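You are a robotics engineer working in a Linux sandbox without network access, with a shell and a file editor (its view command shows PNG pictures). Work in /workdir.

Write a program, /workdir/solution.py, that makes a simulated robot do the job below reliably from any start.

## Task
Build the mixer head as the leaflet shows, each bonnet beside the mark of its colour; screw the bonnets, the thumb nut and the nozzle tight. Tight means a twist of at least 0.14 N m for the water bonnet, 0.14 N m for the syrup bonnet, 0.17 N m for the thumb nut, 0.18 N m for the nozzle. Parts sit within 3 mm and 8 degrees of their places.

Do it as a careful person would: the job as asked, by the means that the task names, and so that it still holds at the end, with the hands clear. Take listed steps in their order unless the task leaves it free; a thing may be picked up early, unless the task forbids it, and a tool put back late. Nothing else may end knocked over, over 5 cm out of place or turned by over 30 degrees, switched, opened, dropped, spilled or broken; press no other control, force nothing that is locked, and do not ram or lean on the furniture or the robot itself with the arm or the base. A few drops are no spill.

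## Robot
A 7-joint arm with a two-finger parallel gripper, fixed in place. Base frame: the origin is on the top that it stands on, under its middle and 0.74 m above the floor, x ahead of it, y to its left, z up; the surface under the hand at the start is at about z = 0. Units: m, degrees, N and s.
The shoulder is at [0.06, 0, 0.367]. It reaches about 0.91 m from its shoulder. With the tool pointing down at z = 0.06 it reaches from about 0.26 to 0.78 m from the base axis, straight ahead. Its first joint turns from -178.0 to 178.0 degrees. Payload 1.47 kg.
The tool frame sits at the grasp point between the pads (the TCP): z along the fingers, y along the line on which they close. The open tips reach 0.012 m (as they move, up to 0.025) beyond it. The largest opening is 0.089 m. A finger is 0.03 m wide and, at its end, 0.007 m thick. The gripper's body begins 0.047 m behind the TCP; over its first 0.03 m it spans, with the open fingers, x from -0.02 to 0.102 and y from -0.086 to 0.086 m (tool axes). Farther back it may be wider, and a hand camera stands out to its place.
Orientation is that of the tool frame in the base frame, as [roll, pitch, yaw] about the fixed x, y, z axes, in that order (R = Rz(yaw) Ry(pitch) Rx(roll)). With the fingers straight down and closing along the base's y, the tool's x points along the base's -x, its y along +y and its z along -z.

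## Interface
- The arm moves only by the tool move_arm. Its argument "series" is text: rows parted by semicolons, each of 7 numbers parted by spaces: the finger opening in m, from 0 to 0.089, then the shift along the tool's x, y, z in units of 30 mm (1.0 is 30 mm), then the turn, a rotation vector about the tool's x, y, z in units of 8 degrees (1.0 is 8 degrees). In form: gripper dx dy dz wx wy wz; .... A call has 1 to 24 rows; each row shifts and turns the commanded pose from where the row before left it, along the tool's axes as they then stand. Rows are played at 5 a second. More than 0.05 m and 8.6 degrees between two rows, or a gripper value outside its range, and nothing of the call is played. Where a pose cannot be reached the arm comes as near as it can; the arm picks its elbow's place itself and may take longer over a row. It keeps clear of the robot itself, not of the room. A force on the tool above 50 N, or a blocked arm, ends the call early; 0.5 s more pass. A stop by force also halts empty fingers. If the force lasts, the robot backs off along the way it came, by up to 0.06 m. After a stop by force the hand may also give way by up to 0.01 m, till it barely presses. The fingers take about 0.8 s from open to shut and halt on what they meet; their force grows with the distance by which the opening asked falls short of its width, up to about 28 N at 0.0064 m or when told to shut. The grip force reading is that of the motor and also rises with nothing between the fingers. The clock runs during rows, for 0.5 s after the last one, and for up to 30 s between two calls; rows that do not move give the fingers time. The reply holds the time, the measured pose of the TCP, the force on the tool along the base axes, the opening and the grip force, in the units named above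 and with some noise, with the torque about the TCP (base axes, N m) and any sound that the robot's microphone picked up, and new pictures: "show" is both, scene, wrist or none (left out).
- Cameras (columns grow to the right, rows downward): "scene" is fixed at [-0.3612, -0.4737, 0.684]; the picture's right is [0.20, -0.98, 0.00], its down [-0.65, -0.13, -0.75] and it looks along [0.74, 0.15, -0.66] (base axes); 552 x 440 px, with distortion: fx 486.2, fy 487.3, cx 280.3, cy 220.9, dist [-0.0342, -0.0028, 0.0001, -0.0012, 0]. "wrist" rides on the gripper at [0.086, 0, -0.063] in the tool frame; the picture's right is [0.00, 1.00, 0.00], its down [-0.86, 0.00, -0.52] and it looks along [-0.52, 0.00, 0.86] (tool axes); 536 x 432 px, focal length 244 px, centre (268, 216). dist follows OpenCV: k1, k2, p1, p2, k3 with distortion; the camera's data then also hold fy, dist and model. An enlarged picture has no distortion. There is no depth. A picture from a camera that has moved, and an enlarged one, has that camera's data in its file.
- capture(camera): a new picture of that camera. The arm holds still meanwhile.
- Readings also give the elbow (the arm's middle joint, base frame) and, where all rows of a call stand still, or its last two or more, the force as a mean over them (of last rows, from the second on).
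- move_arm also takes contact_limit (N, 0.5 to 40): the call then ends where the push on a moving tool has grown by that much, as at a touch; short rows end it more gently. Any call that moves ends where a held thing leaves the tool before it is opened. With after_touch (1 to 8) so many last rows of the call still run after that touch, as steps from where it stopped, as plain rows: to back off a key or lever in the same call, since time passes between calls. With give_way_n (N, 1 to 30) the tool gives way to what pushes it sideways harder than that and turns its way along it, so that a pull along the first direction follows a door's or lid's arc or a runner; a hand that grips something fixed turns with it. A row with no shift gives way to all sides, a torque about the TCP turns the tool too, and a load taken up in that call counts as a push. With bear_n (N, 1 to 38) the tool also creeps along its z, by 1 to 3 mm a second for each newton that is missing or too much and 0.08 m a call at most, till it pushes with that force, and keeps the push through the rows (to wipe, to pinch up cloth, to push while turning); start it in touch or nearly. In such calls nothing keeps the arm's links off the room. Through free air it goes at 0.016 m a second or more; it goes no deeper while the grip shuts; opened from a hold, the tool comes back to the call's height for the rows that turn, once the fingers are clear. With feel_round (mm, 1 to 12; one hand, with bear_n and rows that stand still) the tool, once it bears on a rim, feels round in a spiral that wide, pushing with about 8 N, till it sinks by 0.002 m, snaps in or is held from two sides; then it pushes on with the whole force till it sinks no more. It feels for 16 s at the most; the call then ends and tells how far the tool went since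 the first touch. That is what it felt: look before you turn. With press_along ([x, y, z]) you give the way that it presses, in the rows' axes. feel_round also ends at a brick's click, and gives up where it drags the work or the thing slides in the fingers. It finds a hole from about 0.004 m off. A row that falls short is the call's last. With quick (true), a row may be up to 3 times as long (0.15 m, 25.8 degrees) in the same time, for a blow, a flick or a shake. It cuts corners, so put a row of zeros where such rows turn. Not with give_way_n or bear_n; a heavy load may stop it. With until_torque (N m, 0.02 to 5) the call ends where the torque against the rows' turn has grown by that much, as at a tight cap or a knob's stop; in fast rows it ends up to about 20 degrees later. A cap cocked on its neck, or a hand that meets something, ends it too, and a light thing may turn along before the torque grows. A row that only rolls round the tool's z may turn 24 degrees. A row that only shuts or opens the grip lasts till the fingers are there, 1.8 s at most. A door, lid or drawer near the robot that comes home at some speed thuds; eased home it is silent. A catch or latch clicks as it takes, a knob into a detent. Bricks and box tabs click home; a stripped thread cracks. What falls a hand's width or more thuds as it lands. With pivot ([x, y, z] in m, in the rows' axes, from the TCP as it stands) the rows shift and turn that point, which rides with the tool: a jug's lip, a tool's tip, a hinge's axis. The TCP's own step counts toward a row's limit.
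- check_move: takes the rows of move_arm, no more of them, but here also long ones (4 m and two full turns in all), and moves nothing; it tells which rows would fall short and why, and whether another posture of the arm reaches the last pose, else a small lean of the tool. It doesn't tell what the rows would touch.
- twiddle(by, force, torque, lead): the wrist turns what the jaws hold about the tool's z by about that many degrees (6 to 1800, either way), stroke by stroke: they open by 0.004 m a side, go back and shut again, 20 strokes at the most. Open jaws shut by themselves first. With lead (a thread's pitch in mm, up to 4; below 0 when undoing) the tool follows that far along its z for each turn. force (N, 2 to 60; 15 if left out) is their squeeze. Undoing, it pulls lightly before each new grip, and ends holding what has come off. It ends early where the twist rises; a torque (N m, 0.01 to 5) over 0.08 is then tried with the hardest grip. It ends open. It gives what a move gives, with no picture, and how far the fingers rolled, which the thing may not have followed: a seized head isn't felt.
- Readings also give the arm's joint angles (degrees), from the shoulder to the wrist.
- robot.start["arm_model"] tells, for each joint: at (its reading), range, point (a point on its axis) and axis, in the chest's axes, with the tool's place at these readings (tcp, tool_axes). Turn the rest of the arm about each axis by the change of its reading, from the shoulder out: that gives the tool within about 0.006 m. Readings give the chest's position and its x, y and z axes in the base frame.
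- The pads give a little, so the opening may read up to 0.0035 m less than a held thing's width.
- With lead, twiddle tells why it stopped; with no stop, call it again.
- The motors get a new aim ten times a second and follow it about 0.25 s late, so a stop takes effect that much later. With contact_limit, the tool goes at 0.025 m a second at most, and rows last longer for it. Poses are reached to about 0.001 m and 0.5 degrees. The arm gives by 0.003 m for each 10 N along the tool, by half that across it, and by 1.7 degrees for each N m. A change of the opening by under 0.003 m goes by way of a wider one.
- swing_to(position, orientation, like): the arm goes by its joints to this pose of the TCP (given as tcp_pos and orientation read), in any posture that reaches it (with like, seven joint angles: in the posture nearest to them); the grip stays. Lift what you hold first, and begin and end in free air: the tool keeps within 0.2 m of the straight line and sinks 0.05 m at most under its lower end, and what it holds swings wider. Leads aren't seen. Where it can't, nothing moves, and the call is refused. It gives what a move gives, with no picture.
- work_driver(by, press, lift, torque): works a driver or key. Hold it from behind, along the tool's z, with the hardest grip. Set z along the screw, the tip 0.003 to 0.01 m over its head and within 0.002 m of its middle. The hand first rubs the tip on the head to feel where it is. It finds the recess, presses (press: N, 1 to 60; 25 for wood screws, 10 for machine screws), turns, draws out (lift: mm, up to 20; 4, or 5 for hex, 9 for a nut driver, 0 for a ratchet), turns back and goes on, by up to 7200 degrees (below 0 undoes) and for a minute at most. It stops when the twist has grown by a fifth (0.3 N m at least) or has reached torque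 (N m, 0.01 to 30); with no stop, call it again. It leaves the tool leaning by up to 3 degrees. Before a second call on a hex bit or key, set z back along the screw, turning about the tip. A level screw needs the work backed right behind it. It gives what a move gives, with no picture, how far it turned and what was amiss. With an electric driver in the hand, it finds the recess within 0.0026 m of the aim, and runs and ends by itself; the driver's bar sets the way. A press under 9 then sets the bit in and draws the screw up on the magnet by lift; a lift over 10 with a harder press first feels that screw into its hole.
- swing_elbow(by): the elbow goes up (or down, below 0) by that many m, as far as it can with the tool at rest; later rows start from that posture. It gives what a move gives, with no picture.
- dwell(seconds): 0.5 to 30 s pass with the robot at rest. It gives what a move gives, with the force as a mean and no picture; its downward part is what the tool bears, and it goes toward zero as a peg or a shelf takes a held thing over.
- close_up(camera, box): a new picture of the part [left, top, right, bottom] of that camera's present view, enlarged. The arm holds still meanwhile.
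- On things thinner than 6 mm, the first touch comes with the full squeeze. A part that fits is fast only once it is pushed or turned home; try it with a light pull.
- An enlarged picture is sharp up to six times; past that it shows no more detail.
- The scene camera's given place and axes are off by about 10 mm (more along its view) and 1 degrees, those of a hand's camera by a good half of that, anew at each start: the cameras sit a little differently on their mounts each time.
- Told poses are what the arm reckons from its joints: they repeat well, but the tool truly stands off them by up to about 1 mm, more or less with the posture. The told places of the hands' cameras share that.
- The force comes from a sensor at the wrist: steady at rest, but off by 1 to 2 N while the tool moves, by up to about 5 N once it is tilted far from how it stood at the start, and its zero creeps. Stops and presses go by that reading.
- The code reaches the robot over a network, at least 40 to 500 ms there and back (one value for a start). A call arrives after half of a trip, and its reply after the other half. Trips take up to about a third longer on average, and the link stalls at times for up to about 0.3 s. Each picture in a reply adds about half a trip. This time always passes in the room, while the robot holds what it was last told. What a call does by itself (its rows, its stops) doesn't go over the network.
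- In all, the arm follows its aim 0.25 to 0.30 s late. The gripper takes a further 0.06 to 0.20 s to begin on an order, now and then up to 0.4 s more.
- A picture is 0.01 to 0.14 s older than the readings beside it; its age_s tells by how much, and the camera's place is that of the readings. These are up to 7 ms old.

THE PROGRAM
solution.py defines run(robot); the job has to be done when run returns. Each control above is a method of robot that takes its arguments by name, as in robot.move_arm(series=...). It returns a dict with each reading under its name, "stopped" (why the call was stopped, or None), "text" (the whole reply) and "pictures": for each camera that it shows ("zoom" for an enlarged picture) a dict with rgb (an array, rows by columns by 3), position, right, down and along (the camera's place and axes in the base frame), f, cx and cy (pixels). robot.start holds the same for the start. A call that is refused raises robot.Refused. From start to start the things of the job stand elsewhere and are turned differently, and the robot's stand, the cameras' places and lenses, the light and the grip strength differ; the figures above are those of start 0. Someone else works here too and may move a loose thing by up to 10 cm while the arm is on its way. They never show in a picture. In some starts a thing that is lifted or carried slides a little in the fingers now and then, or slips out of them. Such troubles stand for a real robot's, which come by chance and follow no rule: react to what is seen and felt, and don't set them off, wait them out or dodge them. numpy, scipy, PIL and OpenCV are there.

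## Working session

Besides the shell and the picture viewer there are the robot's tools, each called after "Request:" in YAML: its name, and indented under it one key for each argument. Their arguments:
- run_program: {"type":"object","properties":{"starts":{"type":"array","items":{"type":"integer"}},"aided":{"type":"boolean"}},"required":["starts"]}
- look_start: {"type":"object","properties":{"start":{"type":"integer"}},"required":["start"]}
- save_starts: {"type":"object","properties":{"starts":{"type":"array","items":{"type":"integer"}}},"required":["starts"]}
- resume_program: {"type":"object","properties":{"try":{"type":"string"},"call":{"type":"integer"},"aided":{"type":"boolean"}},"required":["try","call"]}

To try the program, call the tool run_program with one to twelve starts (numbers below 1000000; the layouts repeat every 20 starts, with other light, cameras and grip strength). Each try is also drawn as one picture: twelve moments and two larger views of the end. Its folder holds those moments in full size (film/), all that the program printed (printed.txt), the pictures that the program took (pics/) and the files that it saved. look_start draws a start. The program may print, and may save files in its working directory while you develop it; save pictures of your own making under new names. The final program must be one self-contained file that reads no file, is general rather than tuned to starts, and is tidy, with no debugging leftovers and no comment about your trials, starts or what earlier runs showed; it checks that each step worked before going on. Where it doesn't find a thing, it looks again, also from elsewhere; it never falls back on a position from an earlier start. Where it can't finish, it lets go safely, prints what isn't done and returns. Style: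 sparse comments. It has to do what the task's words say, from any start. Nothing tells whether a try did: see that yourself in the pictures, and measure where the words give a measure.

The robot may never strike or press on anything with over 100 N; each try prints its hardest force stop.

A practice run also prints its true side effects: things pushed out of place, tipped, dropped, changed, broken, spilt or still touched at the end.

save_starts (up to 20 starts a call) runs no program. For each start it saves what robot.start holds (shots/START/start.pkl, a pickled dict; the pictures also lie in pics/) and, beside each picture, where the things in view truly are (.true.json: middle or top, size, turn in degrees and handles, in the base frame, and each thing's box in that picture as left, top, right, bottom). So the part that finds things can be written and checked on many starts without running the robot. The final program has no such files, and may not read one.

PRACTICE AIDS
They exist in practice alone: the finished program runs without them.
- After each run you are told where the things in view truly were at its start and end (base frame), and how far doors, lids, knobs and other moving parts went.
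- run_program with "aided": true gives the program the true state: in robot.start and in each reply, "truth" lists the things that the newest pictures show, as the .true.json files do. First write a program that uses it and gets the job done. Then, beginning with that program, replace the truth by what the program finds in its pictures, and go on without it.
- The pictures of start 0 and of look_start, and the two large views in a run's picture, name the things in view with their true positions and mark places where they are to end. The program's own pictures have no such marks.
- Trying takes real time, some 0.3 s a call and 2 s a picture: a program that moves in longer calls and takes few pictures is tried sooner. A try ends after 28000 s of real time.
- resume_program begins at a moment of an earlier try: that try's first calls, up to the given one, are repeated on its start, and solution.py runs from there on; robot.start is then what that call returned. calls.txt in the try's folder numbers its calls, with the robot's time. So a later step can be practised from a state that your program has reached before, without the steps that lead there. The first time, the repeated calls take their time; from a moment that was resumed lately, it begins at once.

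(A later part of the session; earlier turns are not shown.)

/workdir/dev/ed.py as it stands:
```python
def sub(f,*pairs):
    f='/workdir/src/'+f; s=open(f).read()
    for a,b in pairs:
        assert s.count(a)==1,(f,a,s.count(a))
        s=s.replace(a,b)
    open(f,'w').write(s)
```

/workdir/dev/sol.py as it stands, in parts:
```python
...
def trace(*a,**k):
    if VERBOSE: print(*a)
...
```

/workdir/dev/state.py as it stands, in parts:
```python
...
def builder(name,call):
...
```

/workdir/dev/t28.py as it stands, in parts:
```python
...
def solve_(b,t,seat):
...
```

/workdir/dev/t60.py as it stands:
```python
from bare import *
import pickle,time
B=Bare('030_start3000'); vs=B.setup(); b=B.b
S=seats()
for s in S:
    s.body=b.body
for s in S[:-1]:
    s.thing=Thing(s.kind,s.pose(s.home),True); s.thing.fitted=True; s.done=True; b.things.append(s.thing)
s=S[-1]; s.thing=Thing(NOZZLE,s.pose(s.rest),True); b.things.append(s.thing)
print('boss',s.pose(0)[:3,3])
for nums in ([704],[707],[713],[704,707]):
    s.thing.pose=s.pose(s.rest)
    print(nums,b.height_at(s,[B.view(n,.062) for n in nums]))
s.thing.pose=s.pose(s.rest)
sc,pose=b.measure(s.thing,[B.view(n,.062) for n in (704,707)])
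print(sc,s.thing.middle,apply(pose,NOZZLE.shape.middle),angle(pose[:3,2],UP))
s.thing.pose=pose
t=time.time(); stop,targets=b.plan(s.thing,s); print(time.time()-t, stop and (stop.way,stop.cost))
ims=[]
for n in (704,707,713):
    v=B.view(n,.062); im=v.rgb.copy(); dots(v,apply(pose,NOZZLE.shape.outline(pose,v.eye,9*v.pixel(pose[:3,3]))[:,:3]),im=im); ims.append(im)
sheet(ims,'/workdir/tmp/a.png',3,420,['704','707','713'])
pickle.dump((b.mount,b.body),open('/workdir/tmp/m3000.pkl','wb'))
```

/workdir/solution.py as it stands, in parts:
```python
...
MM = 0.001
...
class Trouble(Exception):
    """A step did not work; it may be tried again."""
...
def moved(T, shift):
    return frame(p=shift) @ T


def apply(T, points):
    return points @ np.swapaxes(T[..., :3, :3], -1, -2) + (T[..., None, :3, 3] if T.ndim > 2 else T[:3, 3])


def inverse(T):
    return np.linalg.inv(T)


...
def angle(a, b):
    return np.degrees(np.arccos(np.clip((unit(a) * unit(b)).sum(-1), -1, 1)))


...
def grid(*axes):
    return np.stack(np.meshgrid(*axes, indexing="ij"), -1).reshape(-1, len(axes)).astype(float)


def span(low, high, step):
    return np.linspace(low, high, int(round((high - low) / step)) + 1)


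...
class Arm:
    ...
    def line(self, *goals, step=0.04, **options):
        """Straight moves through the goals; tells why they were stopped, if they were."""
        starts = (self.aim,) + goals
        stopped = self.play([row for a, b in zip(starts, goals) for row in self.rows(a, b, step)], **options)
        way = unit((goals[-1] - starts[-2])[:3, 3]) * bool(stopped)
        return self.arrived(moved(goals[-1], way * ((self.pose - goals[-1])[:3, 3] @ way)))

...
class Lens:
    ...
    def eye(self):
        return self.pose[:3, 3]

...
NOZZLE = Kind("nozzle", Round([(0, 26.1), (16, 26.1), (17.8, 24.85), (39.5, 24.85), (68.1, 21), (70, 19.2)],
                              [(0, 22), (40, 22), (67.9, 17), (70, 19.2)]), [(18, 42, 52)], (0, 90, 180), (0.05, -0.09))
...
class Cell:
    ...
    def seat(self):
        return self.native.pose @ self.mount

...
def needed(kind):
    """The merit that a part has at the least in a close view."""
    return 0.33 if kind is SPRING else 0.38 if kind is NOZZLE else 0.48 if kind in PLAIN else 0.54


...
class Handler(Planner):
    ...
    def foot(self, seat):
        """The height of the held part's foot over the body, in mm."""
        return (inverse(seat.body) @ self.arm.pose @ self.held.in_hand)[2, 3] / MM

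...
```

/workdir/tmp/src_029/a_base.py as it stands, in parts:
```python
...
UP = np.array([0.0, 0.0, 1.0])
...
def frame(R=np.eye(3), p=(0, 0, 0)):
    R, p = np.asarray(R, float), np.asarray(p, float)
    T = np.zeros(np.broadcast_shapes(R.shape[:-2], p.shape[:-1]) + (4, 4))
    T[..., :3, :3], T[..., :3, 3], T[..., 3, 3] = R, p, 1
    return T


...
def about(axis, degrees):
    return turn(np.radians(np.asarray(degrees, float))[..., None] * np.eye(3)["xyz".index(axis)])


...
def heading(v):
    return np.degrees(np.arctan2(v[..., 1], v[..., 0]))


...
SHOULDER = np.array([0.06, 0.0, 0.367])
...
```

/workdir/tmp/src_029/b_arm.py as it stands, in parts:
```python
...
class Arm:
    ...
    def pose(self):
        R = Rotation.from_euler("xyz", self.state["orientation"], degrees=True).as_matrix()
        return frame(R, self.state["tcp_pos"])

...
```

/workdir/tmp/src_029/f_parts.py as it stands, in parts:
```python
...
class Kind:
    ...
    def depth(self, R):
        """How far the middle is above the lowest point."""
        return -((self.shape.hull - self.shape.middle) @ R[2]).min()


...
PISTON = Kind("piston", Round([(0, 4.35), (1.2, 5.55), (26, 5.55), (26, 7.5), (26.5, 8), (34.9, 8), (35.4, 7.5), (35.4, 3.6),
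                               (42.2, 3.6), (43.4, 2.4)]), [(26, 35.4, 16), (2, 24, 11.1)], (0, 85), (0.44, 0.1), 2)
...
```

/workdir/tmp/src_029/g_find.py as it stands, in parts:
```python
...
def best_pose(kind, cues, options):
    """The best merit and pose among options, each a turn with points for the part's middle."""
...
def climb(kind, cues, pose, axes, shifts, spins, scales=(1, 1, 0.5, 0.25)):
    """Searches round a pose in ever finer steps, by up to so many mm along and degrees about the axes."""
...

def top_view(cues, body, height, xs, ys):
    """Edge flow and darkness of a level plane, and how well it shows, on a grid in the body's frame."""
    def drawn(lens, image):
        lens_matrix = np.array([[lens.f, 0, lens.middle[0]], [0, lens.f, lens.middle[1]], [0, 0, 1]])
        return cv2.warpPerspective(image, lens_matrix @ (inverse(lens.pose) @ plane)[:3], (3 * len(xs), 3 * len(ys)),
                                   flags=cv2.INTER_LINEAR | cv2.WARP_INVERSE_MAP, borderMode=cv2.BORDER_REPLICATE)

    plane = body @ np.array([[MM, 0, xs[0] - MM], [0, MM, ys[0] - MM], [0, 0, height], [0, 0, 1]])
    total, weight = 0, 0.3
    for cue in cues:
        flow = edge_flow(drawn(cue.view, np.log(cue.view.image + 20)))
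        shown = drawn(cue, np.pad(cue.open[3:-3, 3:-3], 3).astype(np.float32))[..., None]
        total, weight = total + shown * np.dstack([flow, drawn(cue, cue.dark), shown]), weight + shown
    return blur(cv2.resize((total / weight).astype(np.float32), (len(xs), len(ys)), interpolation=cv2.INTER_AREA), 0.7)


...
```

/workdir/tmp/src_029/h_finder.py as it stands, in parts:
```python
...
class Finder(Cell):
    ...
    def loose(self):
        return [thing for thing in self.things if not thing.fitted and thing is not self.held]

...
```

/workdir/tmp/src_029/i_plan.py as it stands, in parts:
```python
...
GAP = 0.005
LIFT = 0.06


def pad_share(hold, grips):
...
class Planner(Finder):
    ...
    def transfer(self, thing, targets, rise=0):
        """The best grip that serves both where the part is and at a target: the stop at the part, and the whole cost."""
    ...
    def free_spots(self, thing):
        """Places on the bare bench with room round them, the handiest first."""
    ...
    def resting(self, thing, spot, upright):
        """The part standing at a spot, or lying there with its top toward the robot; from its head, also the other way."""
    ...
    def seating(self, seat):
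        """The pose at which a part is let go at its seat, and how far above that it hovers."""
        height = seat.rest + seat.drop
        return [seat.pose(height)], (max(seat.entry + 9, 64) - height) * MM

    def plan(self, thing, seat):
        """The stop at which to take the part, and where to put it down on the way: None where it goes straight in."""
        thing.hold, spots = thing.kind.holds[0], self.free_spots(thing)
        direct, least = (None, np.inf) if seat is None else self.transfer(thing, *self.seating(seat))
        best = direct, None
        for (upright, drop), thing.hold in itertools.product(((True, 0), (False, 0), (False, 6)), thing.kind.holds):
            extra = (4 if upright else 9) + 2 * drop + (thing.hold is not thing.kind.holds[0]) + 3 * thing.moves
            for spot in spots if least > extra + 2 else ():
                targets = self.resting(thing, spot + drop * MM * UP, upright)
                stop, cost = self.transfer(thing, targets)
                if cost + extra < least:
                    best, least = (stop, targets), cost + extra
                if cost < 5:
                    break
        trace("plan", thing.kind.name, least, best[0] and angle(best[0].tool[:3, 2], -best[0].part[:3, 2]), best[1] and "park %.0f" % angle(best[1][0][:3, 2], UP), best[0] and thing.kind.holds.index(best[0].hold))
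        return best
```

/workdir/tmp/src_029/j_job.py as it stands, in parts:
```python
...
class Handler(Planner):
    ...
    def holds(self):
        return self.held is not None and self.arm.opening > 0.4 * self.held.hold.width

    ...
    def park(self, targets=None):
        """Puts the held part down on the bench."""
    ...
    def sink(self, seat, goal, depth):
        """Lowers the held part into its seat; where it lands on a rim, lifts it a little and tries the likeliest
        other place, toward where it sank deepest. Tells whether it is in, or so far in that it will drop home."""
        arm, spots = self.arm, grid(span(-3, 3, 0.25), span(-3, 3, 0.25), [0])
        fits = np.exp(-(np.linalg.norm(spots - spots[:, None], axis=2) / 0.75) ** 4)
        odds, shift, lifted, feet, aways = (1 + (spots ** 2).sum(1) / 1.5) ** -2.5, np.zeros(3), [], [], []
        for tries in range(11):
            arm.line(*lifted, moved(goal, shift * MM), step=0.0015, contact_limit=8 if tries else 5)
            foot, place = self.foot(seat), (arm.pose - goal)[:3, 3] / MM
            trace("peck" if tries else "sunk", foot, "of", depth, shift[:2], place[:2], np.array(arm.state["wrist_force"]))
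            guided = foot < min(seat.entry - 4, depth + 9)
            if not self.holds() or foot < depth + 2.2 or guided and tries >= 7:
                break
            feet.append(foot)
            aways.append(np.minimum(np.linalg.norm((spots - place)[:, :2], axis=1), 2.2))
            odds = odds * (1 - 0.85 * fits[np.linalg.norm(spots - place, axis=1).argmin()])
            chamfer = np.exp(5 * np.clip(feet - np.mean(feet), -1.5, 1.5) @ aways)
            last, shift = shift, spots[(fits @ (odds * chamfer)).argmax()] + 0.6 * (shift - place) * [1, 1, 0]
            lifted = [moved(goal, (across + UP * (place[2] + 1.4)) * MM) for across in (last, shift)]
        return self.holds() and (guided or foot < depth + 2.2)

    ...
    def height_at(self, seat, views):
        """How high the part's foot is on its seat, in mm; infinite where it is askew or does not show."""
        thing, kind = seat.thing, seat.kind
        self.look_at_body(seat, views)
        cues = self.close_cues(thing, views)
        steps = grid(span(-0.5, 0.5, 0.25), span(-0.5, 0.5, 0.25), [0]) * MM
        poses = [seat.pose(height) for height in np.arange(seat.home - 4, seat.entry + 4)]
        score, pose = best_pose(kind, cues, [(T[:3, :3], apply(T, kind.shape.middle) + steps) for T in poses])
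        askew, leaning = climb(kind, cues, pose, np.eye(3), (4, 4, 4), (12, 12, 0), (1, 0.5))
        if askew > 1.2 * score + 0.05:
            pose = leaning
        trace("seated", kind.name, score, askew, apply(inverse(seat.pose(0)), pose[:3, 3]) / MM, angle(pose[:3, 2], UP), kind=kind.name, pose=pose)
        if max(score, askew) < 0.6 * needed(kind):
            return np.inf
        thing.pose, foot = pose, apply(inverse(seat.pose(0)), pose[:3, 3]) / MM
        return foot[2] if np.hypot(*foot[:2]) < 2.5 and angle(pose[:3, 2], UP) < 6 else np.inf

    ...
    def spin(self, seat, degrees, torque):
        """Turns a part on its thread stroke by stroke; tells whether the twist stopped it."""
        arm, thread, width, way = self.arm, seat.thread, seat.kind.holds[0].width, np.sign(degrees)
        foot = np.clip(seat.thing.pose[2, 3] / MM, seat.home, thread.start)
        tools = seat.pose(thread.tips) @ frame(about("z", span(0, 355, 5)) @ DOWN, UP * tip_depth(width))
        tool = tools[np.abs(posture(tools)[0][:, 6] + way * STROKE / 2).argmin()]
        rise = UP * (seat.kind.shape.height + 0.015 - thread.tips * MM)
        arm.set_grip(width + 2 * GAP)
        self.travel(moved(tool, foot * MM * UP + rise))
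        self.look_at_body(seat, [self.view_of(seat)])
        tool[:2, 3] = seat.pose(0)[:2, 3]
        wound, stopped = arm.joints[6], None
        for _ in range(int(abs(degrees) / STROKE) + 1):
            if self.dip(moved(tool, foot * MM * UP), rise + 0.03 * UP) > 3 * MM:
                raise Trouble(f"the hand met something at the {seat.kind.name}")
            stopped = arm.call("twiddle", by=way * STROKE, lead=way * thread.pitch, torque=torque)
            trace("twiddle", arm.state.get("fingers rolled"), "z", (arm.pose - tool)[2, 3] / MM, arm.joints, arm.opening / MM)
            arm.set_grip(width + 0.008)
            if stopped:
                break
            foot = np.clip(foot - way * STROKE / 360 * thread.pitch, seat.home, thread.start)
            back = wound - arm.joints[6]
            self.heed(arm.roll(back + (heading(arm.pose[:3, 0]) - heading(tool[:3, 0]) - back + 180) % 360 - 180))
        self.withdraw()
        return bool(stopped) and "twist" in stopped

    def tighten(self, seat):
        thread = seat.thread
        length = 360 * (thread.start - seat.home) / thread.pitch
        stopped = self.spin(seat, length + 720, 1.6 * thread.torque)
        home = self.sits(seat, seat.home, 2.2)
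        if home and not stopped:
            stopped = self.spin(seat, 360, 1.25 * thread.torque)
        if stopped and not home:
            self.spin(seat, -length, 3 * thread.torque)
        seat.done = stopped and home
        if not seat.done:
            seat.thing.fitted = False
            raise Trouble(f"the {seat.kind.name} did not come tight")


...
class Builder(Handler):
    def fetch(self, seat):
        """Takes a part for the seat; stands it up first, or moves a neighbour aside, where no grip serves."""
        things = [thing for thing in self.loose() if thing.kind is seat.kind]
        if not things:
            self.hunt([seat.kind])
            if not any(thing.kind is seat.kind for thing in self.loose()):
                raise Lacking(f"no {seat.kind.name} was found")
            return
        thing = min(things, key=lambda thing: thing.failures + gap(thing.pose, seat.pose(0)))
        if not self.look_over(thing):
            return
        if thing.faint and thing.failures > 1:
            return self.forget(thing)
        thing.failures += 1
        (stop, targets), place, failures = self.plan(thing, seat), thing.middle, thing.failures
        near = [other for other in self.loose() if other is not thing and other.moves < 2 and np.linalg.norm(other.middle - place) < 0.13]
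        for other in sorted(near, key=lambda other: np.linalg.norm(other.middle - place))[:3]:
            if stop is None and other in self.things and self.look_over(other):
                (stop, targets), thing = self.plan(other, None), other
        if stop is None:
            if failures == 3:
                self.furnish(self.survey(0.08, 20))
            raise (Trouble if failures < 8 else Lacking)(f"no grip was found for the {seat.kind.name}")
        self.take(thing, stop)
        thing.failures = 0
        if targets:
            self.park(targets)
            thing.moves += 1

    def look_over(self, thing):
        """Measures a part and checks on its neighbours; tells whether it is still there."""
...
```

```bash
cd /workdir/dev; cat state.py; sed -n 1,60p t28.py; sed -n '/^def merit/,/^def best_pose/p' ../src/g_find.py
```

```text
"""rebuild a Builder at a call of a logged (aided) run"""
from load import *
import json
class Fake:
    class Refused(Exception): pass
def builder(name,call):
    r=Run(name); f=Fake(); j=json.load(open(r.dir+'/pics/000_wrist.json')); p0={k:np.array(v) if isinstance(v,list) else v for k,v in j.items()}; p0['rgb']=np.zeros((432,536,3),np.uint8)
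    f.start=dict(r.start,pictures={'wrist':p0}); b=Builder(f); b.body=r.body; b.mount=r.mount; K={k.name:k for k in KINDS}
    k=0; boards=[]; leaf=None; S=seats(); si=-1
    for l in r.log:
        if l[0] in('call','refused'):
            k+=1
            if k>call: break
            if l[0]=='call' and 'tcp_pos' in l[3]: b.arm.state=l[3]
        if l[0]=='data':
            d=l[2]
            if l[1]=='tied': b.native.pose=d['native']
            if l[1]=='board': boards.append(d['board'])
            if l[1]=='leaflet': leaf=d['leaflet']
            if l[1] in('found','inspect','hover','hold','seated','parked'):
                kind=K[d['kind']]; same=[t for t in b.things if t.kind is kind]
                if l[1]=='found' and len(same)<kind.count: b.things.append(Thing(kind,d['pose'],True)); continue
                t=b.held if b.held and b.held.kind is kind else min(same,key=lambda t:gap(t.pose,d['pose'])); t.pose=d['pose']
                if l[1]=='hold': b.held=t; t.in_hand=inverse(b.arm.pose)@t.pose
                if l[1] in('seated','parked'): b.held=None; t.fitted=l[1]=='seated'
    b.arm.aim=b.arm.pose; b.supports=body_solids(b.body)[:3]
    for board,pose in zip((BLACK_BOARD,GREY_BOARD),boards[-2:]):
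        b.supports+=board.solids(pose); b.holes+=[(apply(pose,np.array([x,y,0])*MM),rr*MM) for x,y,rr in board.holes]
    b.furniture=b.supports+body_solids(b.body)[3:]+LEAFLET.solids(leaf)+[wall(b.body)]
    for s in S: s.body=b.body
    return r,b,S
"""offline drop test: t28.py seed n"""
from state import *
import sys,re,time
rng=np.random.default_rng(int(sys.argv[1]))
names=[d.split('/')[-1] for d in sorted(glob.glob('/workdir/runs/01[57]_start*')) if len(re.findall('=====',open(d+'/trace.txt').read()))==15]
def free(b,t,pose):
    pts=np.vstack([apply(pose,t.kind.shape.hull),apply(pose,t.kind.flesh)]); return clearance(pts[None],0,b.solids([t]))[0]>-.4*MM
def solve_(b,t,seat):
    o=''
    for k in range(5):
        st,tg=b.plan(t,seat); th=t
        for other in sorted(b.loose(),key=lambda x:np.linalg.norm(x.middle-t.middle))[1:4]:
            if st is None and np.linalg.norm(other.middle-t.middle)<.13: (st,tg),th=b.plan(other,None),other
        if st is None: return o+' FAIL'
        o+=' %s%s%d/%.1f'%('n'*(th is not t),'' if tg is None else 'U' if tg[0][2,2]>.5 else 'R',th.kind.holds.index(st.hold),st.cost)
        if tg is None: return o
        th.pose=tg[0]; th.moves+=1
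    return o+' LOOP'
if __name__=='__main__':
  for it in range(int(sys.argv[2])):
    name=names[rng.integers(len(names))]; marks=[int(m) for m in re.findall(r'\[(\d+) p\d+ \d+s\] =====',open('/workdir/runs/%s/trace.txt'%name).read())]; i=rng.integers(15)
    r,b,S=builder(name,marks[i]); seat=S[i]; c=[t for t in b.loose() if t.kind is seat.kind]
    if not c: continue
    t=c[0]; k=t.kind
    for _ in range(200):
        u=rng.uniform(0,1.15); p=t.middle+min(u,1)*(seat.pose(0)[:3,3]-t.middle)+rng.normal(0,.04,3); tilt=rng.choice([x for x in k.tilts for _ in range(1 if x%180==0 else 3)]); R=about('z',rng.uniform(0,360))@about('y',tilt)
        g=b.ground(p[None],k)[0]; pose=frame(R,g+UP*k.depth(R)-R@k.shape.middle)
        if free(b,t,pose) and -.2<apply(inverse(b.body),g)[1]<.3: break
    else: continue
    if tilt%180 and k not in(NUT,DIFFUSER):
        way=R[:,1]*rng.choice([-1,1])*MM
        for _ in range(int(rng.uniform(0,150))):
            nxt=moved(pose,way)
            if not free(b,t,nxt) or apply(inverse(b.body),nxt[:3,3])[1]<-.19 or b.ground(apply(nxt,k.shape.middle)[None],k)[0,2]!=g[2]: break
            pose=nxt
    t.pose=pose; m=apply(inverse(b.body),t.middle)/MM; t0=time.time(); d=clearance(apply(pose,k.flesh)[None],0,[s for s in b.solids([t]) if s.top>g[2]+1e-4])[0]/MM; o=solve_(b,t,seat)
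    print(name[-3:],marks[i],i,k.name,tilt,m.round(),'hd %.0f'%(heading(R[:,2])-heading(b.body[:3,0])),'r%.2f'%np.hypot(*(t.middle-SHOULDER)[:2]),'d%.0f'%d,o,'%.0fs'%(time.time()-t0),flush=True)
    if 'FAIL' in o or 'LOOP' in o: pickle.dump((name,marks[i],i,pose),open('/workdir/tmp/drop_%s_%d.pkl'%(sys.argv[1],it),'wb'))
def merit(kind, R, middles, cues):
    sums, shares = np.sum([cue.match(kind, R, middles) for cue in cues], 0)
    edges, inside, outside = (sums + [[0], [0], [0.15]]) / (shares + 0.15)
    if kind is SPRING:
        return 0.6 * edges + 0.6 * (inside - outside)
    return edges * np.minimum(inside + 0.4, 1) + (0.3 * (inside - outside) if kind not in PLAIN else 0)


def watchers(cues, point, radius, solids, least=0.5):
    """The views that show the place best."""
    box = point + grid((-radius, 0, radius), (-radius, 0, radius), [0])
    shares = np.array([cue.inside(cue.project(box)).mean() for cue in cues])
    for i in np.flatnonzero(shares > 0.5):
        shares[i] -= hidden(box, cues[i].eye, [*solids, *cues[i].view.hand]).mean()
    return [cues[i] for i in np.argsort(-shares, kind="stable")[:3] if shares[i] > max(least, shares.max() - 0.25)]


def best_pose(kind, cues, options):
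```

```bash
cd /workdir/dev; cat > t61.py <<'E'
from state import *
import time,sol
sol.trace=lambda *a,**k:None
r,b,S=builder('028_start2005',215); seat=S[3]
t=[x for x in b.loose() if x.kind is PISTON][0]
print([ (x.kind.name,(x.middle*1000).round()) for x in b.loose()])
print('piston',t.middle,heading(t.pose[:3,2]),'to shoulder',heading(SHOULDER-t.middle),'body',b.body[:3,3],heading(b.body[:3,0]))
spots=b.free_spots(t); print(np.array(spots)*1000); pose0=t.pose
for spot in spots:
    o=[]
    for aside in (0,50,-50,100,-100,180):
        R=about('z',heading(SHOULDER-spot)+aside)@about('y',85); t.pose=frame(R,spot+UP*t.kind.depth(R)-R@t.kind.shape.middle); t0=time.time()
        t.hold=t.kind.holds[0]; d=b.transfer(t,*b.seating(seat))[1]; t1=time.time()
        u=[]
        for t.hold in t.kind.holds[:2]:
            u.append(min(b.transfer(t,b.resting(t,s,True))[1] for s in spots[:4]))
        o.append('%d: %.1f/%.1f/%.1f (%.1f %.1fs)'%(aside,d,*u,t1-t0,time.time()-t1))
    print((spot*1000).round(),' | '.join(o),flush=True)
E
time python3 t61.py
```

```text
[('seal', array([ 302., -218.,   22.])), ('thumb nut', array([260., -39.,  20.])), ('coil', array([ 464., -123.,   15.])), ('coil', array([ 293., -121.,   27.])), ('syrup bonnet', array([ 254., -593.,   41.])), ('diffuser', array([ 463., -261.,   21.])), ('water bonnet', array([ 187., -619.,   28.])), ('piston', array([ 164., -490.,    9.])), ('yoke', array([ 358., -119.,   22.])), ('nozzle', array([ 478., -394.,   35.])), ('sleeve', array([256., -36.,  21.])), ('spring', array([ 200., -731.,   10.])), ('spring', array([ 202., -421.,   10.]))]
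piston [ 0.16 -0.49  0.01] 152.47986231903704 to shoulder 102.017102571047 body [ 0.3 -0.4  0. ] 89.87952448900053
[[ 149.48 -339.47    0.  ]
 [ 163.86 -534.5     0.  ]
 [ 134.51 -429.44    0.  ]
 [ 431.11   19.94    0.  ]]
[ 149. -339.    0.] 0: 8.6/inf/inf (0.5 3.8s) | 50: inf/inf/inf (0.6 3.8s) | -50: 6.6/3.5/inf (0.6 3.6s) | 100: 9.1/inf/inf (0.5 3.4s) | -100: 7.2/8.4/inf (0.6 3.9s) | 180: 6.4/2.8/inf (0.6 3.4s)
[ 164. -534.    0.] 0: 5.9/2.8/inf (0.5 3.0s) | 50: 8.7/inf/inf (0.5 3.1s) | -50: 8.7/inf/inf (0.5 3.3s) | 100: inf/inf/inf (0.4 2.9s) | -100: 6.3/3.1/inf (0.5 2.9s) | 180: 6.9/4.3/inf (0.4 2.9s)
[ 135. -429.    0.] 0: 5.9/2.8/inf (0.5 2.9s) | 50: inf/inf/inf (0.5 3.5s) | -50: 3.8/3.1/inf (0.4 3.3s) | 100: inf/inf/inf (0.5 3.4s) | -100: 8.5/inf/inf (0.5 3.4s) | 180: 6.4/2.8/inf (0.5 2.7s)
[431.  20.   0.] 0: 6.4/3.3/inf (0.4 2.4s) | 50: 5.2/3.5/inf (0.4 2.9s) | -50: 6.6/3.5/inf (0.5 3.1s) | 100: 7.1/4.0/inf (0.6 3.3s) | -100: 6.7/3.1/inf (0.6 3.0s) | 180: 6.4/2.8/inf (0.5 2.7s)
real	1m28.871s
user	1m21.076s
sys	0m7.559s
```

```bash
cd /workdir/dev; cat ed.py; python3 - <<'E'
from ed import sub
sub('g_find.py','''def top_view(cues''','''def cocked(kind, cues, pose):
    """The best merit and pose of a part that leans on the rim of its seat."""
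    feet = pose[:3, 3] + grid(span(-6, 6, 2), span(-6, 6, 2), span(0, 10, 2)) * MM
    turns = [about("z", way) @ about("y", lean) @ about("z", -way) @ pose[:3, :3]
             for way, lean in grid(span(0, 345, 15), (8, 13, 18, 23))]
    _, pose = best_pose(kind, cues, [(R, feet + R @ kind.shape.middle) for R in turns])
    return climb(kind, cues, pose, np.eye(3), (2, 2, 2), (3, 3, 0))


def top_view(cues''')
sub('j_job.py','''        if askew > 1.2 * score + 0.05:
            pose = leaning
        trace("seated", kind.name, score, askew, apply(inverse(seat.pose(0)), pose[:3, 3]) / MM, angle(pose[:3, 2], UP), kind=kind.name, pose=pose)
        if max(score, askew) < 0.6 * needed(kind):
''','''        if score < 0.8 * needed(kind):
            askew, leaning = max((askew, leaning), cocked(kind, cues, seat.pose(seat.rest)), key=lambda entry: entry[0])
        if askew > 1.2 * score + 0.05:
            score, pose = askew, leaning
        trace("seated", kind.name, score, askew, apply(inverse(seat.pose(0)), pose[:3, 3]) / MM, angle(pose[:3, 2], UP), kind=kind.name, pose=pose)
        if score < 0.6 * needed(kind):
''')
E
cd ..; python3 dev/build.py >/dev/null; cp tmp/final_029.py solution.py; cd dev; sed -i 's/^s.thing.pose=s.pose(s.rest)$/pass/' t60.py; time python3 t60.py; cd ..; cat runs/0{19,21,25,28}_*/trace.txt | grep " seated " | tr -s ' ' | sed 's/water /water/;s/syrup /syrup/;s/thumb /thumb/' | awk '{k=$5; s=$6; n[k]++; if(!(k in m)||s<m[k])m[k]=s} END{for(k in n)print k,n[k],m[k]}'
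```

```text
def sub(f,*pairs):
    f='/workdir/src/'+f; s=open(f).read()
    for a,b in pairs:
        assert s.count(a)==1,(f,a,s.count(a))
        s=s.replace(a,b)
    open(f,'w').write(s)
   calibrated 4 [-3.54  1.13 -7.89] [ 400.76 -255.11] 0.17 0.18
   calibrated 6 [-3.7   1.23 -8.01] [ 400.78 -255.1 ] -0.11 0.18
   board 0.53 [-270.12  -20.25   -0.  ]
   board 0.38 [222.51  66.41  -0.  ]
   leaflet 0.47 [-10.89 263.06   0.  ]
boss [ 0.4  -0.28  0.  ]
   body [-0.09  0.4   0.15]
   seated nozzle 0.2 0.27 [ 0.  0. 44.] 0.0
[704] 44.0
   body [-0.47 -0.07  0.65]
   seated nozzle 0.03 0.24 [ 5.27  8.38 47.76] 18.23
[707] inf
   body [-0.52 -0.02  0.6 ]
   seated nozzle 0.02 0.17 [ 2.76  4.7  48.81] 12.37
[713] inf
   body [-0.37 -0.1   0.52]
   seated nozzle 0.12 0.21 [ 1.77  2.5  39.76] 12.0
[704, 707] inf
0.17075215273855757 [ 0.4  -0.28  0.08] [ 0.39 -0.28  0.07] 89.94174141566563
   plan nozzle 26.15 125.0 park 90 0
66.72357153892517 (array([-0.01, -0.03,  0.05]), np.float64(3.6531602835930688))
yoke 40 0.56
diffuser 40 0.58
syrupbonnet 80 0.63
piston 80 0.56
thumbnut 80 0.70
seal 40 0.75
waterbonnet 80 0.56
spring 83 0.01
nozzle 80 0.43
coil 80 0.63
sleeve 80 0.55Traceback (most recent call last):
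  File "<stdin>", line 2, in <module>
  File "/workdir/dev/ed.py", line 3, in sub
    for a,b in pairs:
        ^^^
ValueError: too many values to unpack (expected 2)

real	1m21.004s
user	1m21.067s
sys	0m0.328s
```

View /workdir/tmp/a.png

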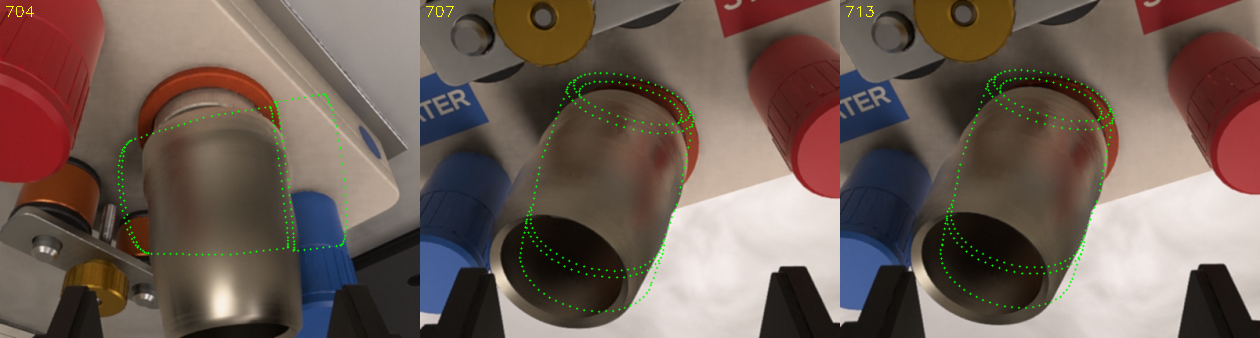

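```bash
cd /workdir/dev; python3 - <<'E'
from ed import sub
sub('g_find.py',('''def top_view(cues''','''def cocked(kind, cues, pose):
    """The best merit and pose of a part that leans on the rim of its seat."""
    feet = pose[:3, 3] + grid(span(-6, 6, 2), span(-6, 6, 2), span(0, 10, 2)) * MM
    turns = [about("z", way) @ about("y", lean) @ about("z", -way) @ pose[:3, :3]
             for way, lean in grid(span(0, 345, 15), (8, 13, 18, 23))]
    _, pose = best_pose(kind, cues, [(R, feet + R @ kind.shape.middle) for R in turns])
    return climb(kind, cues, pose, np.eye(3), (2, 2, 2), (3, 3, 0))


def top_view(cues'''))
sub('j_job.py',('''        if askew > 1.2 * score + 0.05:
            pose = leaning
        trace("seated", kind.name, score, askew, apply(inverse(seat.pose(0)), pose[:3, 3]) / MM, angle(pose[:3, 2], UP), kind=kind.name, pose=pose)
        if max(score, askew) < 0.6 * needed(kind):
''','''        if score < 0.8 * needed(kind):
            askew, leaning = max((askew, leaning), cocked(kind, cues, seat.pose(seat.rest)), key=lambda entry: entry[0])
        if askew > 1.2 * score + 0.05:
            score, pose = askew, leaning
        trace("seated", kind.name, score, askew, apply(inverse(seat.pose(0)), pose[:3, 3]) / MM, angle(pose[:3, 2], UP), kind=kind.name, pose=pose)
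        if score < 0.6 * needed(kind):
'''),
('''            guided = foot < min(seat.entry - 4, depth + 9)
''','''            guided = not seat.thread and foot < min(seat.entry - 4, depth + 9)
'''),
('''                raise Trouble(f"the hand met something at the {seat.kind.name}")
''','''                seat.thing.fitted = False
                raise Trouble(f"the hand met something at the {seat.kind.name}")
'''))
E
cd ..; python3 dev/build.py >/dev/null; cp tmp/final_029.py solution.py; cd dev; time python3 t60.py; cd ..; cat runs/0{19,21,25,28}_*/trace.txt | grep " seated spring" | tr -s ' ' | cut -d' ' -f6- | sort | head -8
```

```text
   calibrated 4 [-3.54  1.13 -7.89] [ 400.76 -255.11] 0.17 0.18
   calibrated 6 [-3.7   1.23 -8.01] [ 400.78 -255.1 ] -0.11 0.18
   board 0.53 [-270.12  -20.25   -0.  ]
   board 0.38 [222.51  66.41  -0.  ]
   leaflet 0.47 [-10.89 263.06   0.  ]
boss [ 0.4  -0.28  0.  ]
   body [-0.09  0.4   0.15]
   seated nozzle 0.2 0.27 [ 0.  0. 44.] 0.0
[704] inf
   body [-0.47 -0.07  0.65]
   seated nozzle 0.51 0.51 [-2.06  3.99 51.1 ] 13.73
[707] inf
   body [-0.52 -0.02  0.6 ]
   seated nozzle 0.49 0.49 [-1.57  4.5  52.1 ] 13.73
[713] inf
   body [-0.37 -0.1   0.52]
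   seated nozzle 0.5 0.5 [-3.01  2.1  50.57] 13.47
[704, 707] inf
0.5189115548463588 [ 0.39 -0.27  0.09] [ 0.39 -0.27  0.08] 13.579837830489117
   plan nozzle 0.29 0.0 None 0
0.21711349487304688 (array([0.  , 0.  , 0.06]), np.float64(0.27810591581285016))
0.01 0.11 [-3. 1.71 63.35] 6.00
0.29 0.39 [ 0.25 -0.25 72.3 ] 0.00
0.34 0.39 [ 0.5 -0.5 73.3] 0.00
0.34 0.52 [ 7.09 0.02 67.65] 15.29
0.35 0.38 [ 0. -0.71 70.3 ] 0.00
0.36 0.37 [ 0.25 0.5 70.3 ] 0.00
0.37 0.38 [ 0.35 0.35 71.3 ] 0.00
0.37 0.40 [-0.5 0.5 71.3] 0.00
real	0m15.648s
user	0m18.155s
sys	0m0.234s
```

View /workdir/tmp/a.png

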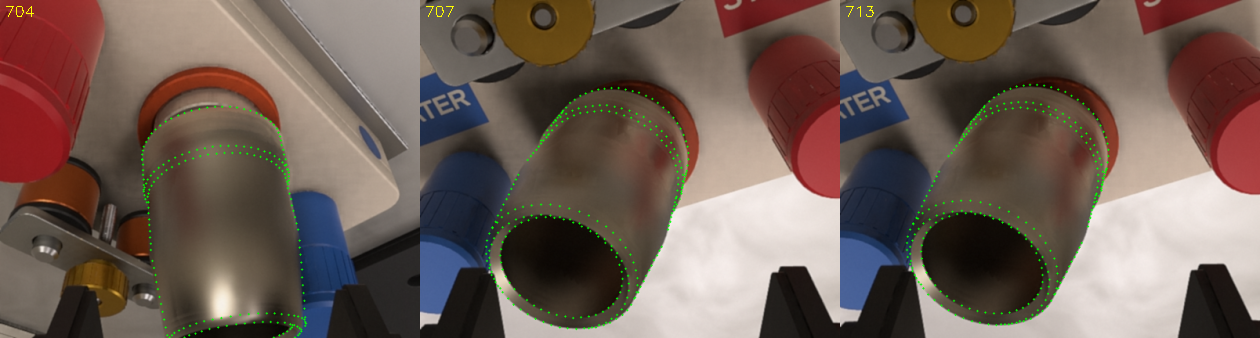

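```bash
cd /workdir/dev; python3 - <<'E'
from ed import sub
sub('i_plan.py',('''    def plan(self, thing, seat):
''','''    def leads_on(self, thing, pose, seat):
        """Whether the part could go straight into its seat from that pose."""
        now, thing.pose, thing.hold = (thing.pose, thing.hold), pose, thing.kind.holds[0]
        stop, _ = self.transfer(thing, *self.seating(seat))
        thing.pose, thing.hold = now
        return stop is not None

    def plan(self, thing, seat):
'''),
('''        best = direct, None
''','''        best, onward = (direct, None), {}
'''),
('''            for spot in spots if least > extra + 2 else ():
                targets = self.resting(thing, spot + drop * MM * UP, upright)
                stop, cost = self.transfer(thing, targets)
                if cost + extra < least:
''','''            for i, spot in enumerate(spots if least > extra + 2 else ()):
                targets = self.resting(thing, spot + drop * MM * UP, upright)
                stop, cost = self.transfer(thing, targets)
                if seat and not upright and cost + extra < least:
                    if i not in onward:
                        onward[i] = [self.leads_on(thing, pose, seat) for pose in self.resting(thing, spot, False)]
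                    useful = list(itertools.compress(targets, onward[i]))
                    options = [(stop, cost + DEAD_END, targets)] + [(*self.transfer(thing, useful), useful) for _ in useful[:1]]
                    stop, cost, targets = min(options, key=lambda option: option[1])
                if cost + extra < least:
'''),
('''LIFT = 0.06
''','''LIFT = 0.06
DEAD_END = 6
'''))
sub('j_job.py',('''        if targets:
            self.park(targets)
            thing.moves += 1
''','''        if targets:
            self.crowded += [place] * (thing.moves > 1)
            self.park(targets)
            thing.moves += 1
'''))
E
sed -n '/    def leads_on/,$p' ../src/i_plan.py
```

```text
    def leads_on(self, thing, pose, seat):
        """Whether the part could go straight into its seat from that pose."""
        now, thing.pose, thing.hold = (thing.pose, thing.hold), pose, thing.kind.holds[0]
        stop, _ = self.transfer(thing, *self.seating(seat))
        thing.pose, thing.hold = now
        return stop is not None

    def plan(self, thing, seat):
        """The stop at which to take the part, and where to put it down on the way: None where it goes straight in."""
        thing.hold, spots = thing.kind.holds[0], self.free_spots(thing)
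        direct, least = (None, np.inf) if seat is None else self.transfer(thing, *self.seating(seat))
        best, onward = (direct, None), {}
        for (upright, drop), thing.hold in itertools.product(((True, 0), (False, 0), (False, 6)), thing.kind.holds):
            extra = (4 if upright else 9) + 2 * drop + (thing.hold is not thing.kind.holds[0]) + 3 * thing.moves
            for i, spot in enumerate(spots if least > extra + 2 else ()):
                targets = self.resting(thing, spot + drop * MM * UP, upright)
                stop, cost = self.transfer(thing, targets)
                if seat and not upright and cost + extra < least:
                    if i not in onward:
                        onward[i] = [self.leads_on(thing, pose, seat) for pose in self.resting(thing, spot, False)]
                    useful = list(itertools.compress(targets, onward[i]))
                    options = [(stop, cost + DEAD_END, targets)] + [(*self.transfer(thing, useful), useful) for _ in useful[:1]]
                    stop, cost, targets = min(options, key=lambda option: option[1])
                if cost + extra < least:
                    best, least = (stop, targets), cost + extra
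                if cost < 5:
                    break
        trace("plan", thing.kind.name, least, best[0] and angle(best[0].tool[:3, 2], -best[0].part[:3, 2]), best[1] and "park %.0f" % angle(best[1][0][:3, 2], UP), best[0] and thing.kind.holds.index(best[0].hold))
        return best
```

```bash
cd /workdir/dev; python3 - <<'E'
from ed import sub
sub('j_job.py',('''            self.crowded += [place] * (thing.moves > 1)
''','''            if thing.moves > 1:
                self.crowded.append(place)
'''))
sub('i_plan.py',('''                    options = [(stop, cost + DEAD_END, targets)] + [(*self.transfer(thing, useful), useful) for _ in useful[:1]]
                    stop, cost, targets = min(options, key=lambda option: option[1])
''','''                    better, price = self.transfer(thing, useful) if useful else (None, np.inf)
                    stop, cost, targets = (better, price, useful) if price < cost + DEAD_END else (stop, cost + DEAD_END, targets)
'''))
E
cd ..; python3 dev/build.py >/dev/null; cp tmp/final_029.py solution.py; cd dev; cat > t62.py <<'E'
from state import *
import time,sol
from t28 import solve_
sol.trace=lambda *a,**k:None
for call in (185,215,282,331):
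    r,b,S=builder('028_start2005',call); seat=S[3]
    t=[x for x in b.loose() if x.kind is PISTON][0]; t0=time.time(); p=t.middle*1000
    print(call,p.round(),solve_(b,t,seat),(t.middle*1000).round(),'%.0fs'%(time.time()-t0),flush=True)
E
export OMP_NUM_THREADS=1; python3 t62.py; (time timeout 500 python3 t38.py 0 > ../tmp/t38_0.txt) 2>&1 | grep real & (time timeout 500 python3 t38.py 1 > ../tmp/t38_1.txt) 2>&1 | grep real; wait; sort ../tmp/t38_?.txt
```

```text
real	1m19.903s
real	1m39.509s
100 
101 
102 
103 spring: nU0/0.0 0/0.6
104 
105 piston: U0/0.9 0/0.0 | piston: U0/0.1 0/0.0
106 
107 
108 syrup : R0/0.1 0/0.2
109 
110 
111 
112 
113 
114 
115 sleeve: R0/0.1 0/0.7
116 
117 
118 
119 spring: R1/0.8 0/0.6 | spring: nU0/0.0 0/0.4
Traceback (most recent call last):
  File "/workdir/dev/t62.py", line 3, in <module>
    from t28 import solve_
  File "/workdir/dev/t28.py", line 4, in <module>
    rng=np.random.default_rng(int(sys.argv[1]))
                                  ~~~~~~~~^^^
IndexError: list index out of range
```

```bash
cd /workdir/dev; export OMP_NUM_THREADS=1; (python3 t62.py 0; timeout 150 python3 t28.py 71 40) > ../tmp/d1.txt 2>&1 & timeout 220 python3 t28.py 72 60 > ../tmp/d2.txt 2>&1; wait; head -4 ../tmp/d1.txt; cat ../tmp/d1.txt ../tmp/d2.txt | wc -l; cat ../tmp/d1.txt ../tmp/d2.txt | grep -E " R[0-9]|nR|FAIL|LOOP|Error" | cut -c1-150
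```

```text
185 [ 292. -543.    9.]  U0/0.1 0/0.0 [ 401. -235.   22.] 4s
215 [ 164. -490.    9.]  R2/0.1 0/1.2 [ 149. -339.    8.] 10s
282 [ 150. -340.    9.]  R2/0.1 0/0.5 [ 164. -489.    8.] 11s
331 [ 160. -492.    9.]  0/0.0 [ 160. -492.    9.] 1s
83
215 [ 164. -490.    9.]  R2/0.1 0/1.2 [ 149. -339.    8.] 10s
282 [ 150. -340.    9.]  R2/0.1 0/0.5 [ 164. -489.    8.] 11s
101 239 7 syrup bonnet 180 [-125.   51.   28.] hd 102 r0.50 d8  R0/0.1 0/0.0 10s
106 603 14 nozzle 180 [152.  72.  35.] hd 134 r0.50 d17  R0/0.5 0/0.7 6s
116 451 12 seal 0 [19. 34. 42.] hd -90 r0.32 d0  nU0/0.0 FAIL 38s
110 100 2 piston 85 [-84.   4.  47.] hd -25 r0.51 d3  R1/0.5 0/0.5 12s
116 506 14 nozzle 180 [ 40. -60.  75.] hd 7 r0.44 d8  R0/1.2 0/0.6 11s
113 271 7 syrup bonnet 180 [-61. 106.  29.] hd -66 r0.41 d26  R0/1.1 0/0.1 8s
105 174 4 spring 90 [-177.   -4.    7.] hd 52 r0.63 d4  nU0/0.0 nU0/0.0 FAIL 22s
109 137 4 spring 90 [15. -1. 47.] hd 148 r0.36 d-0  R1/0.6 0/0.8 9s
104 508 13 diffuser 116 [  61. -103.   14.] hd -121 r0.50 d6  R2/2.8 0/0.2 7s
104 536 14 nozzle 180 [ 26. -91.  35.] hd -66 r0.50 d2  R0/0.7 0/0.1 9s
111 168 4 spring 90 [-35.  35.  47.] hd 316 r0.37 d0  R1/0.5 0/1.1 18s
105 226 6 water bonnet 90 [-69. -41.  56.] hd -196 r0.37 d0  R1/0.0 0/0.3 12s
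100 242 7 syrup bonnet 180 [-111.    4.   38.] hd -177 r0.50 d4  R0/1.4 0/0.0 14s
107 456 11 thumb nut 90 [203. 144.  12.] hd 160 r0.42 d12  R1/0.1 0/0.4 7s
101 86 2 piston 85 [-233.  145.    7.] hd 135 r0.51 d30  R0/0.8 0/0.5 8s
111 347 9 coil 90 [ 51. -83.  15.] hd 6 r0.40 d5  R1/0.0 0/0.3 16s
100 142 4 spring 90 [-24. -11.  47.] hd -118 r0.38 d-0  R1/0.5 0/0.0 10s
108 140 4 spring 90 [-35.  44.  47.] hd -95 r0.38 d0  R1/0.3 0/0.0 13s
108 91 2 piston 85 [-25. -80.   7.] hd 20 r0.38 d2  R2/0.6 0/1.0 11s
```

```bash
cd /workdir; cat dev/build.py; python3 dev/build.py; tail -40 solution.py
```

```text
import sys,glob,os
os.chdir('/workdir')
# usage: build.py [final] [extra files...]
args=sys.argv[1:]; final='final' in args
s=''.join(open(f).read() for f in sorted(glob.glob('src/*.py')))
if final:
    s=''.join(l for l in s.splitlines(True) if not l.strip().startswith('trace('))
else:
    for f in args: s+='\n'+open(f).read()
    s+='\n'+open('dev/rec.py').read()
open('solution.py','w').write(s)
open('dev/sol.py','w').write(''.join(open(f).read() for f in sorted(glob.glob('src/*.py')))+'\ndef trace(*a,**k):\n    if VERBOSE: print(*a)\nVERBOSE=False\n')
        for seat in steps:
            trace("=====", seat.kind.name)
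            if not builder.fill(seat):
                break
    except (Trouble, Lacking) as trouble:
        print("Stopped:", trouble)
    if builder.body is not None:
        builder.stand_clear()
    undone = [seat.kind.name for seat in steps if not seat.done]
    print("Not done: " + ", ".join(undone) if undone else "The mixer head is built and tight.")

import pickle as _pk, time as _tm, traceback as _tb
_LOG=[]; _TXT=[]
def trace(*a,**k):
    if a[0] is None: return
    with np.printoptions(precision=2,suppress=True,linewidth=250):
        _TXT.append('[%d p%d %.0fs] '%(_Rec.calls,_Rec.pics,_Rec.t)+' '.join(('%.2f'%x if isinstance(x,float) else str(x)) for x in a))
    if k: _LOG.append(('data',a[0],k,_Rec.pics))
class _Rec:
    calls=0; pics=0; t=0.0
    def __init__(s,r): s._r=r; s.start=r.start; s.Refused=r.Refused; _LOG.append(('start',{k:v for k,v in r.start.items() if k!='pictures'}))
    def __getattr__(s,n):
        def f(**k):
            t=_tm.time(); _Rec.calls+=1
            try: r=getattr(s._r,n)(**k)
            except s.Refused as e: _LOG.append(('refused',n,k,str(e))); trace('REFUSED',n,e); raise
            if r.get('pictures'): _Rec.pics+=1
            _Rec.t=r.get('time_s',_Rec.t); s.truth=r.get('truth',getattr(s,'truth',None))
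            _LOG.append(('call',n,k,{a:b for a,b in r.items() if a!='pictures'},{c:{a:b for a,b in p.items() if a!='rgb'} for c,p in (r.get('pictures') or {}).items()},_Rec.pics,_tm.time()-t))
            if r.get('stopped'): trace('   stop:',r['stopped'][:150])
            return r
        return f
_run=run
def run(robot):
    t=_tm.time(); c=_tm.process_time()
    try: _run(_Rec(robot))
    except Exception: trace(_tb.format_exc()); print(_tb.format_exc()[-600:])
    finally:
        print('real %.0f cpu %.0f pics %d'%(_tm.time()-t,_tm.process_time()-c,_Rec.pics))
        _pk.dump(_LOG,open('log.pkl','wb')); open('trace.txt','w').write('\n'.join(_TXT)+'\n')
```

```bash
cd /workdir; cat > dev/x10.py <<'E'

_sink = Handler.sink
def _faulty(self, seat, goal, depth):
    plain = np.hypot(self.body[0, 3] - 0.4, self.body[1, 3] + 0.255) < 0.01
    if seat.kind is NOZZLE and not plain and not hasattr(self, "injected"):
        self.injected = True
        way = about("z", (self.body[0, 3] + self.body[1, 3]) * 7000 % 360) @ [3.8 * MM, 0, 0]
        self.arm.line(moved(goal, way), step=0.0015, contact_limit=5)
        trace("doubt injected", self.foot(seat), way / MM)
        return True
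    return _sink(self, seat, goal, depth)
Handler.sink = _faulty
E
python3 dev/build.py dev/x10.py && python3 -m py_compile solution.py
```

```text
(no output)
```

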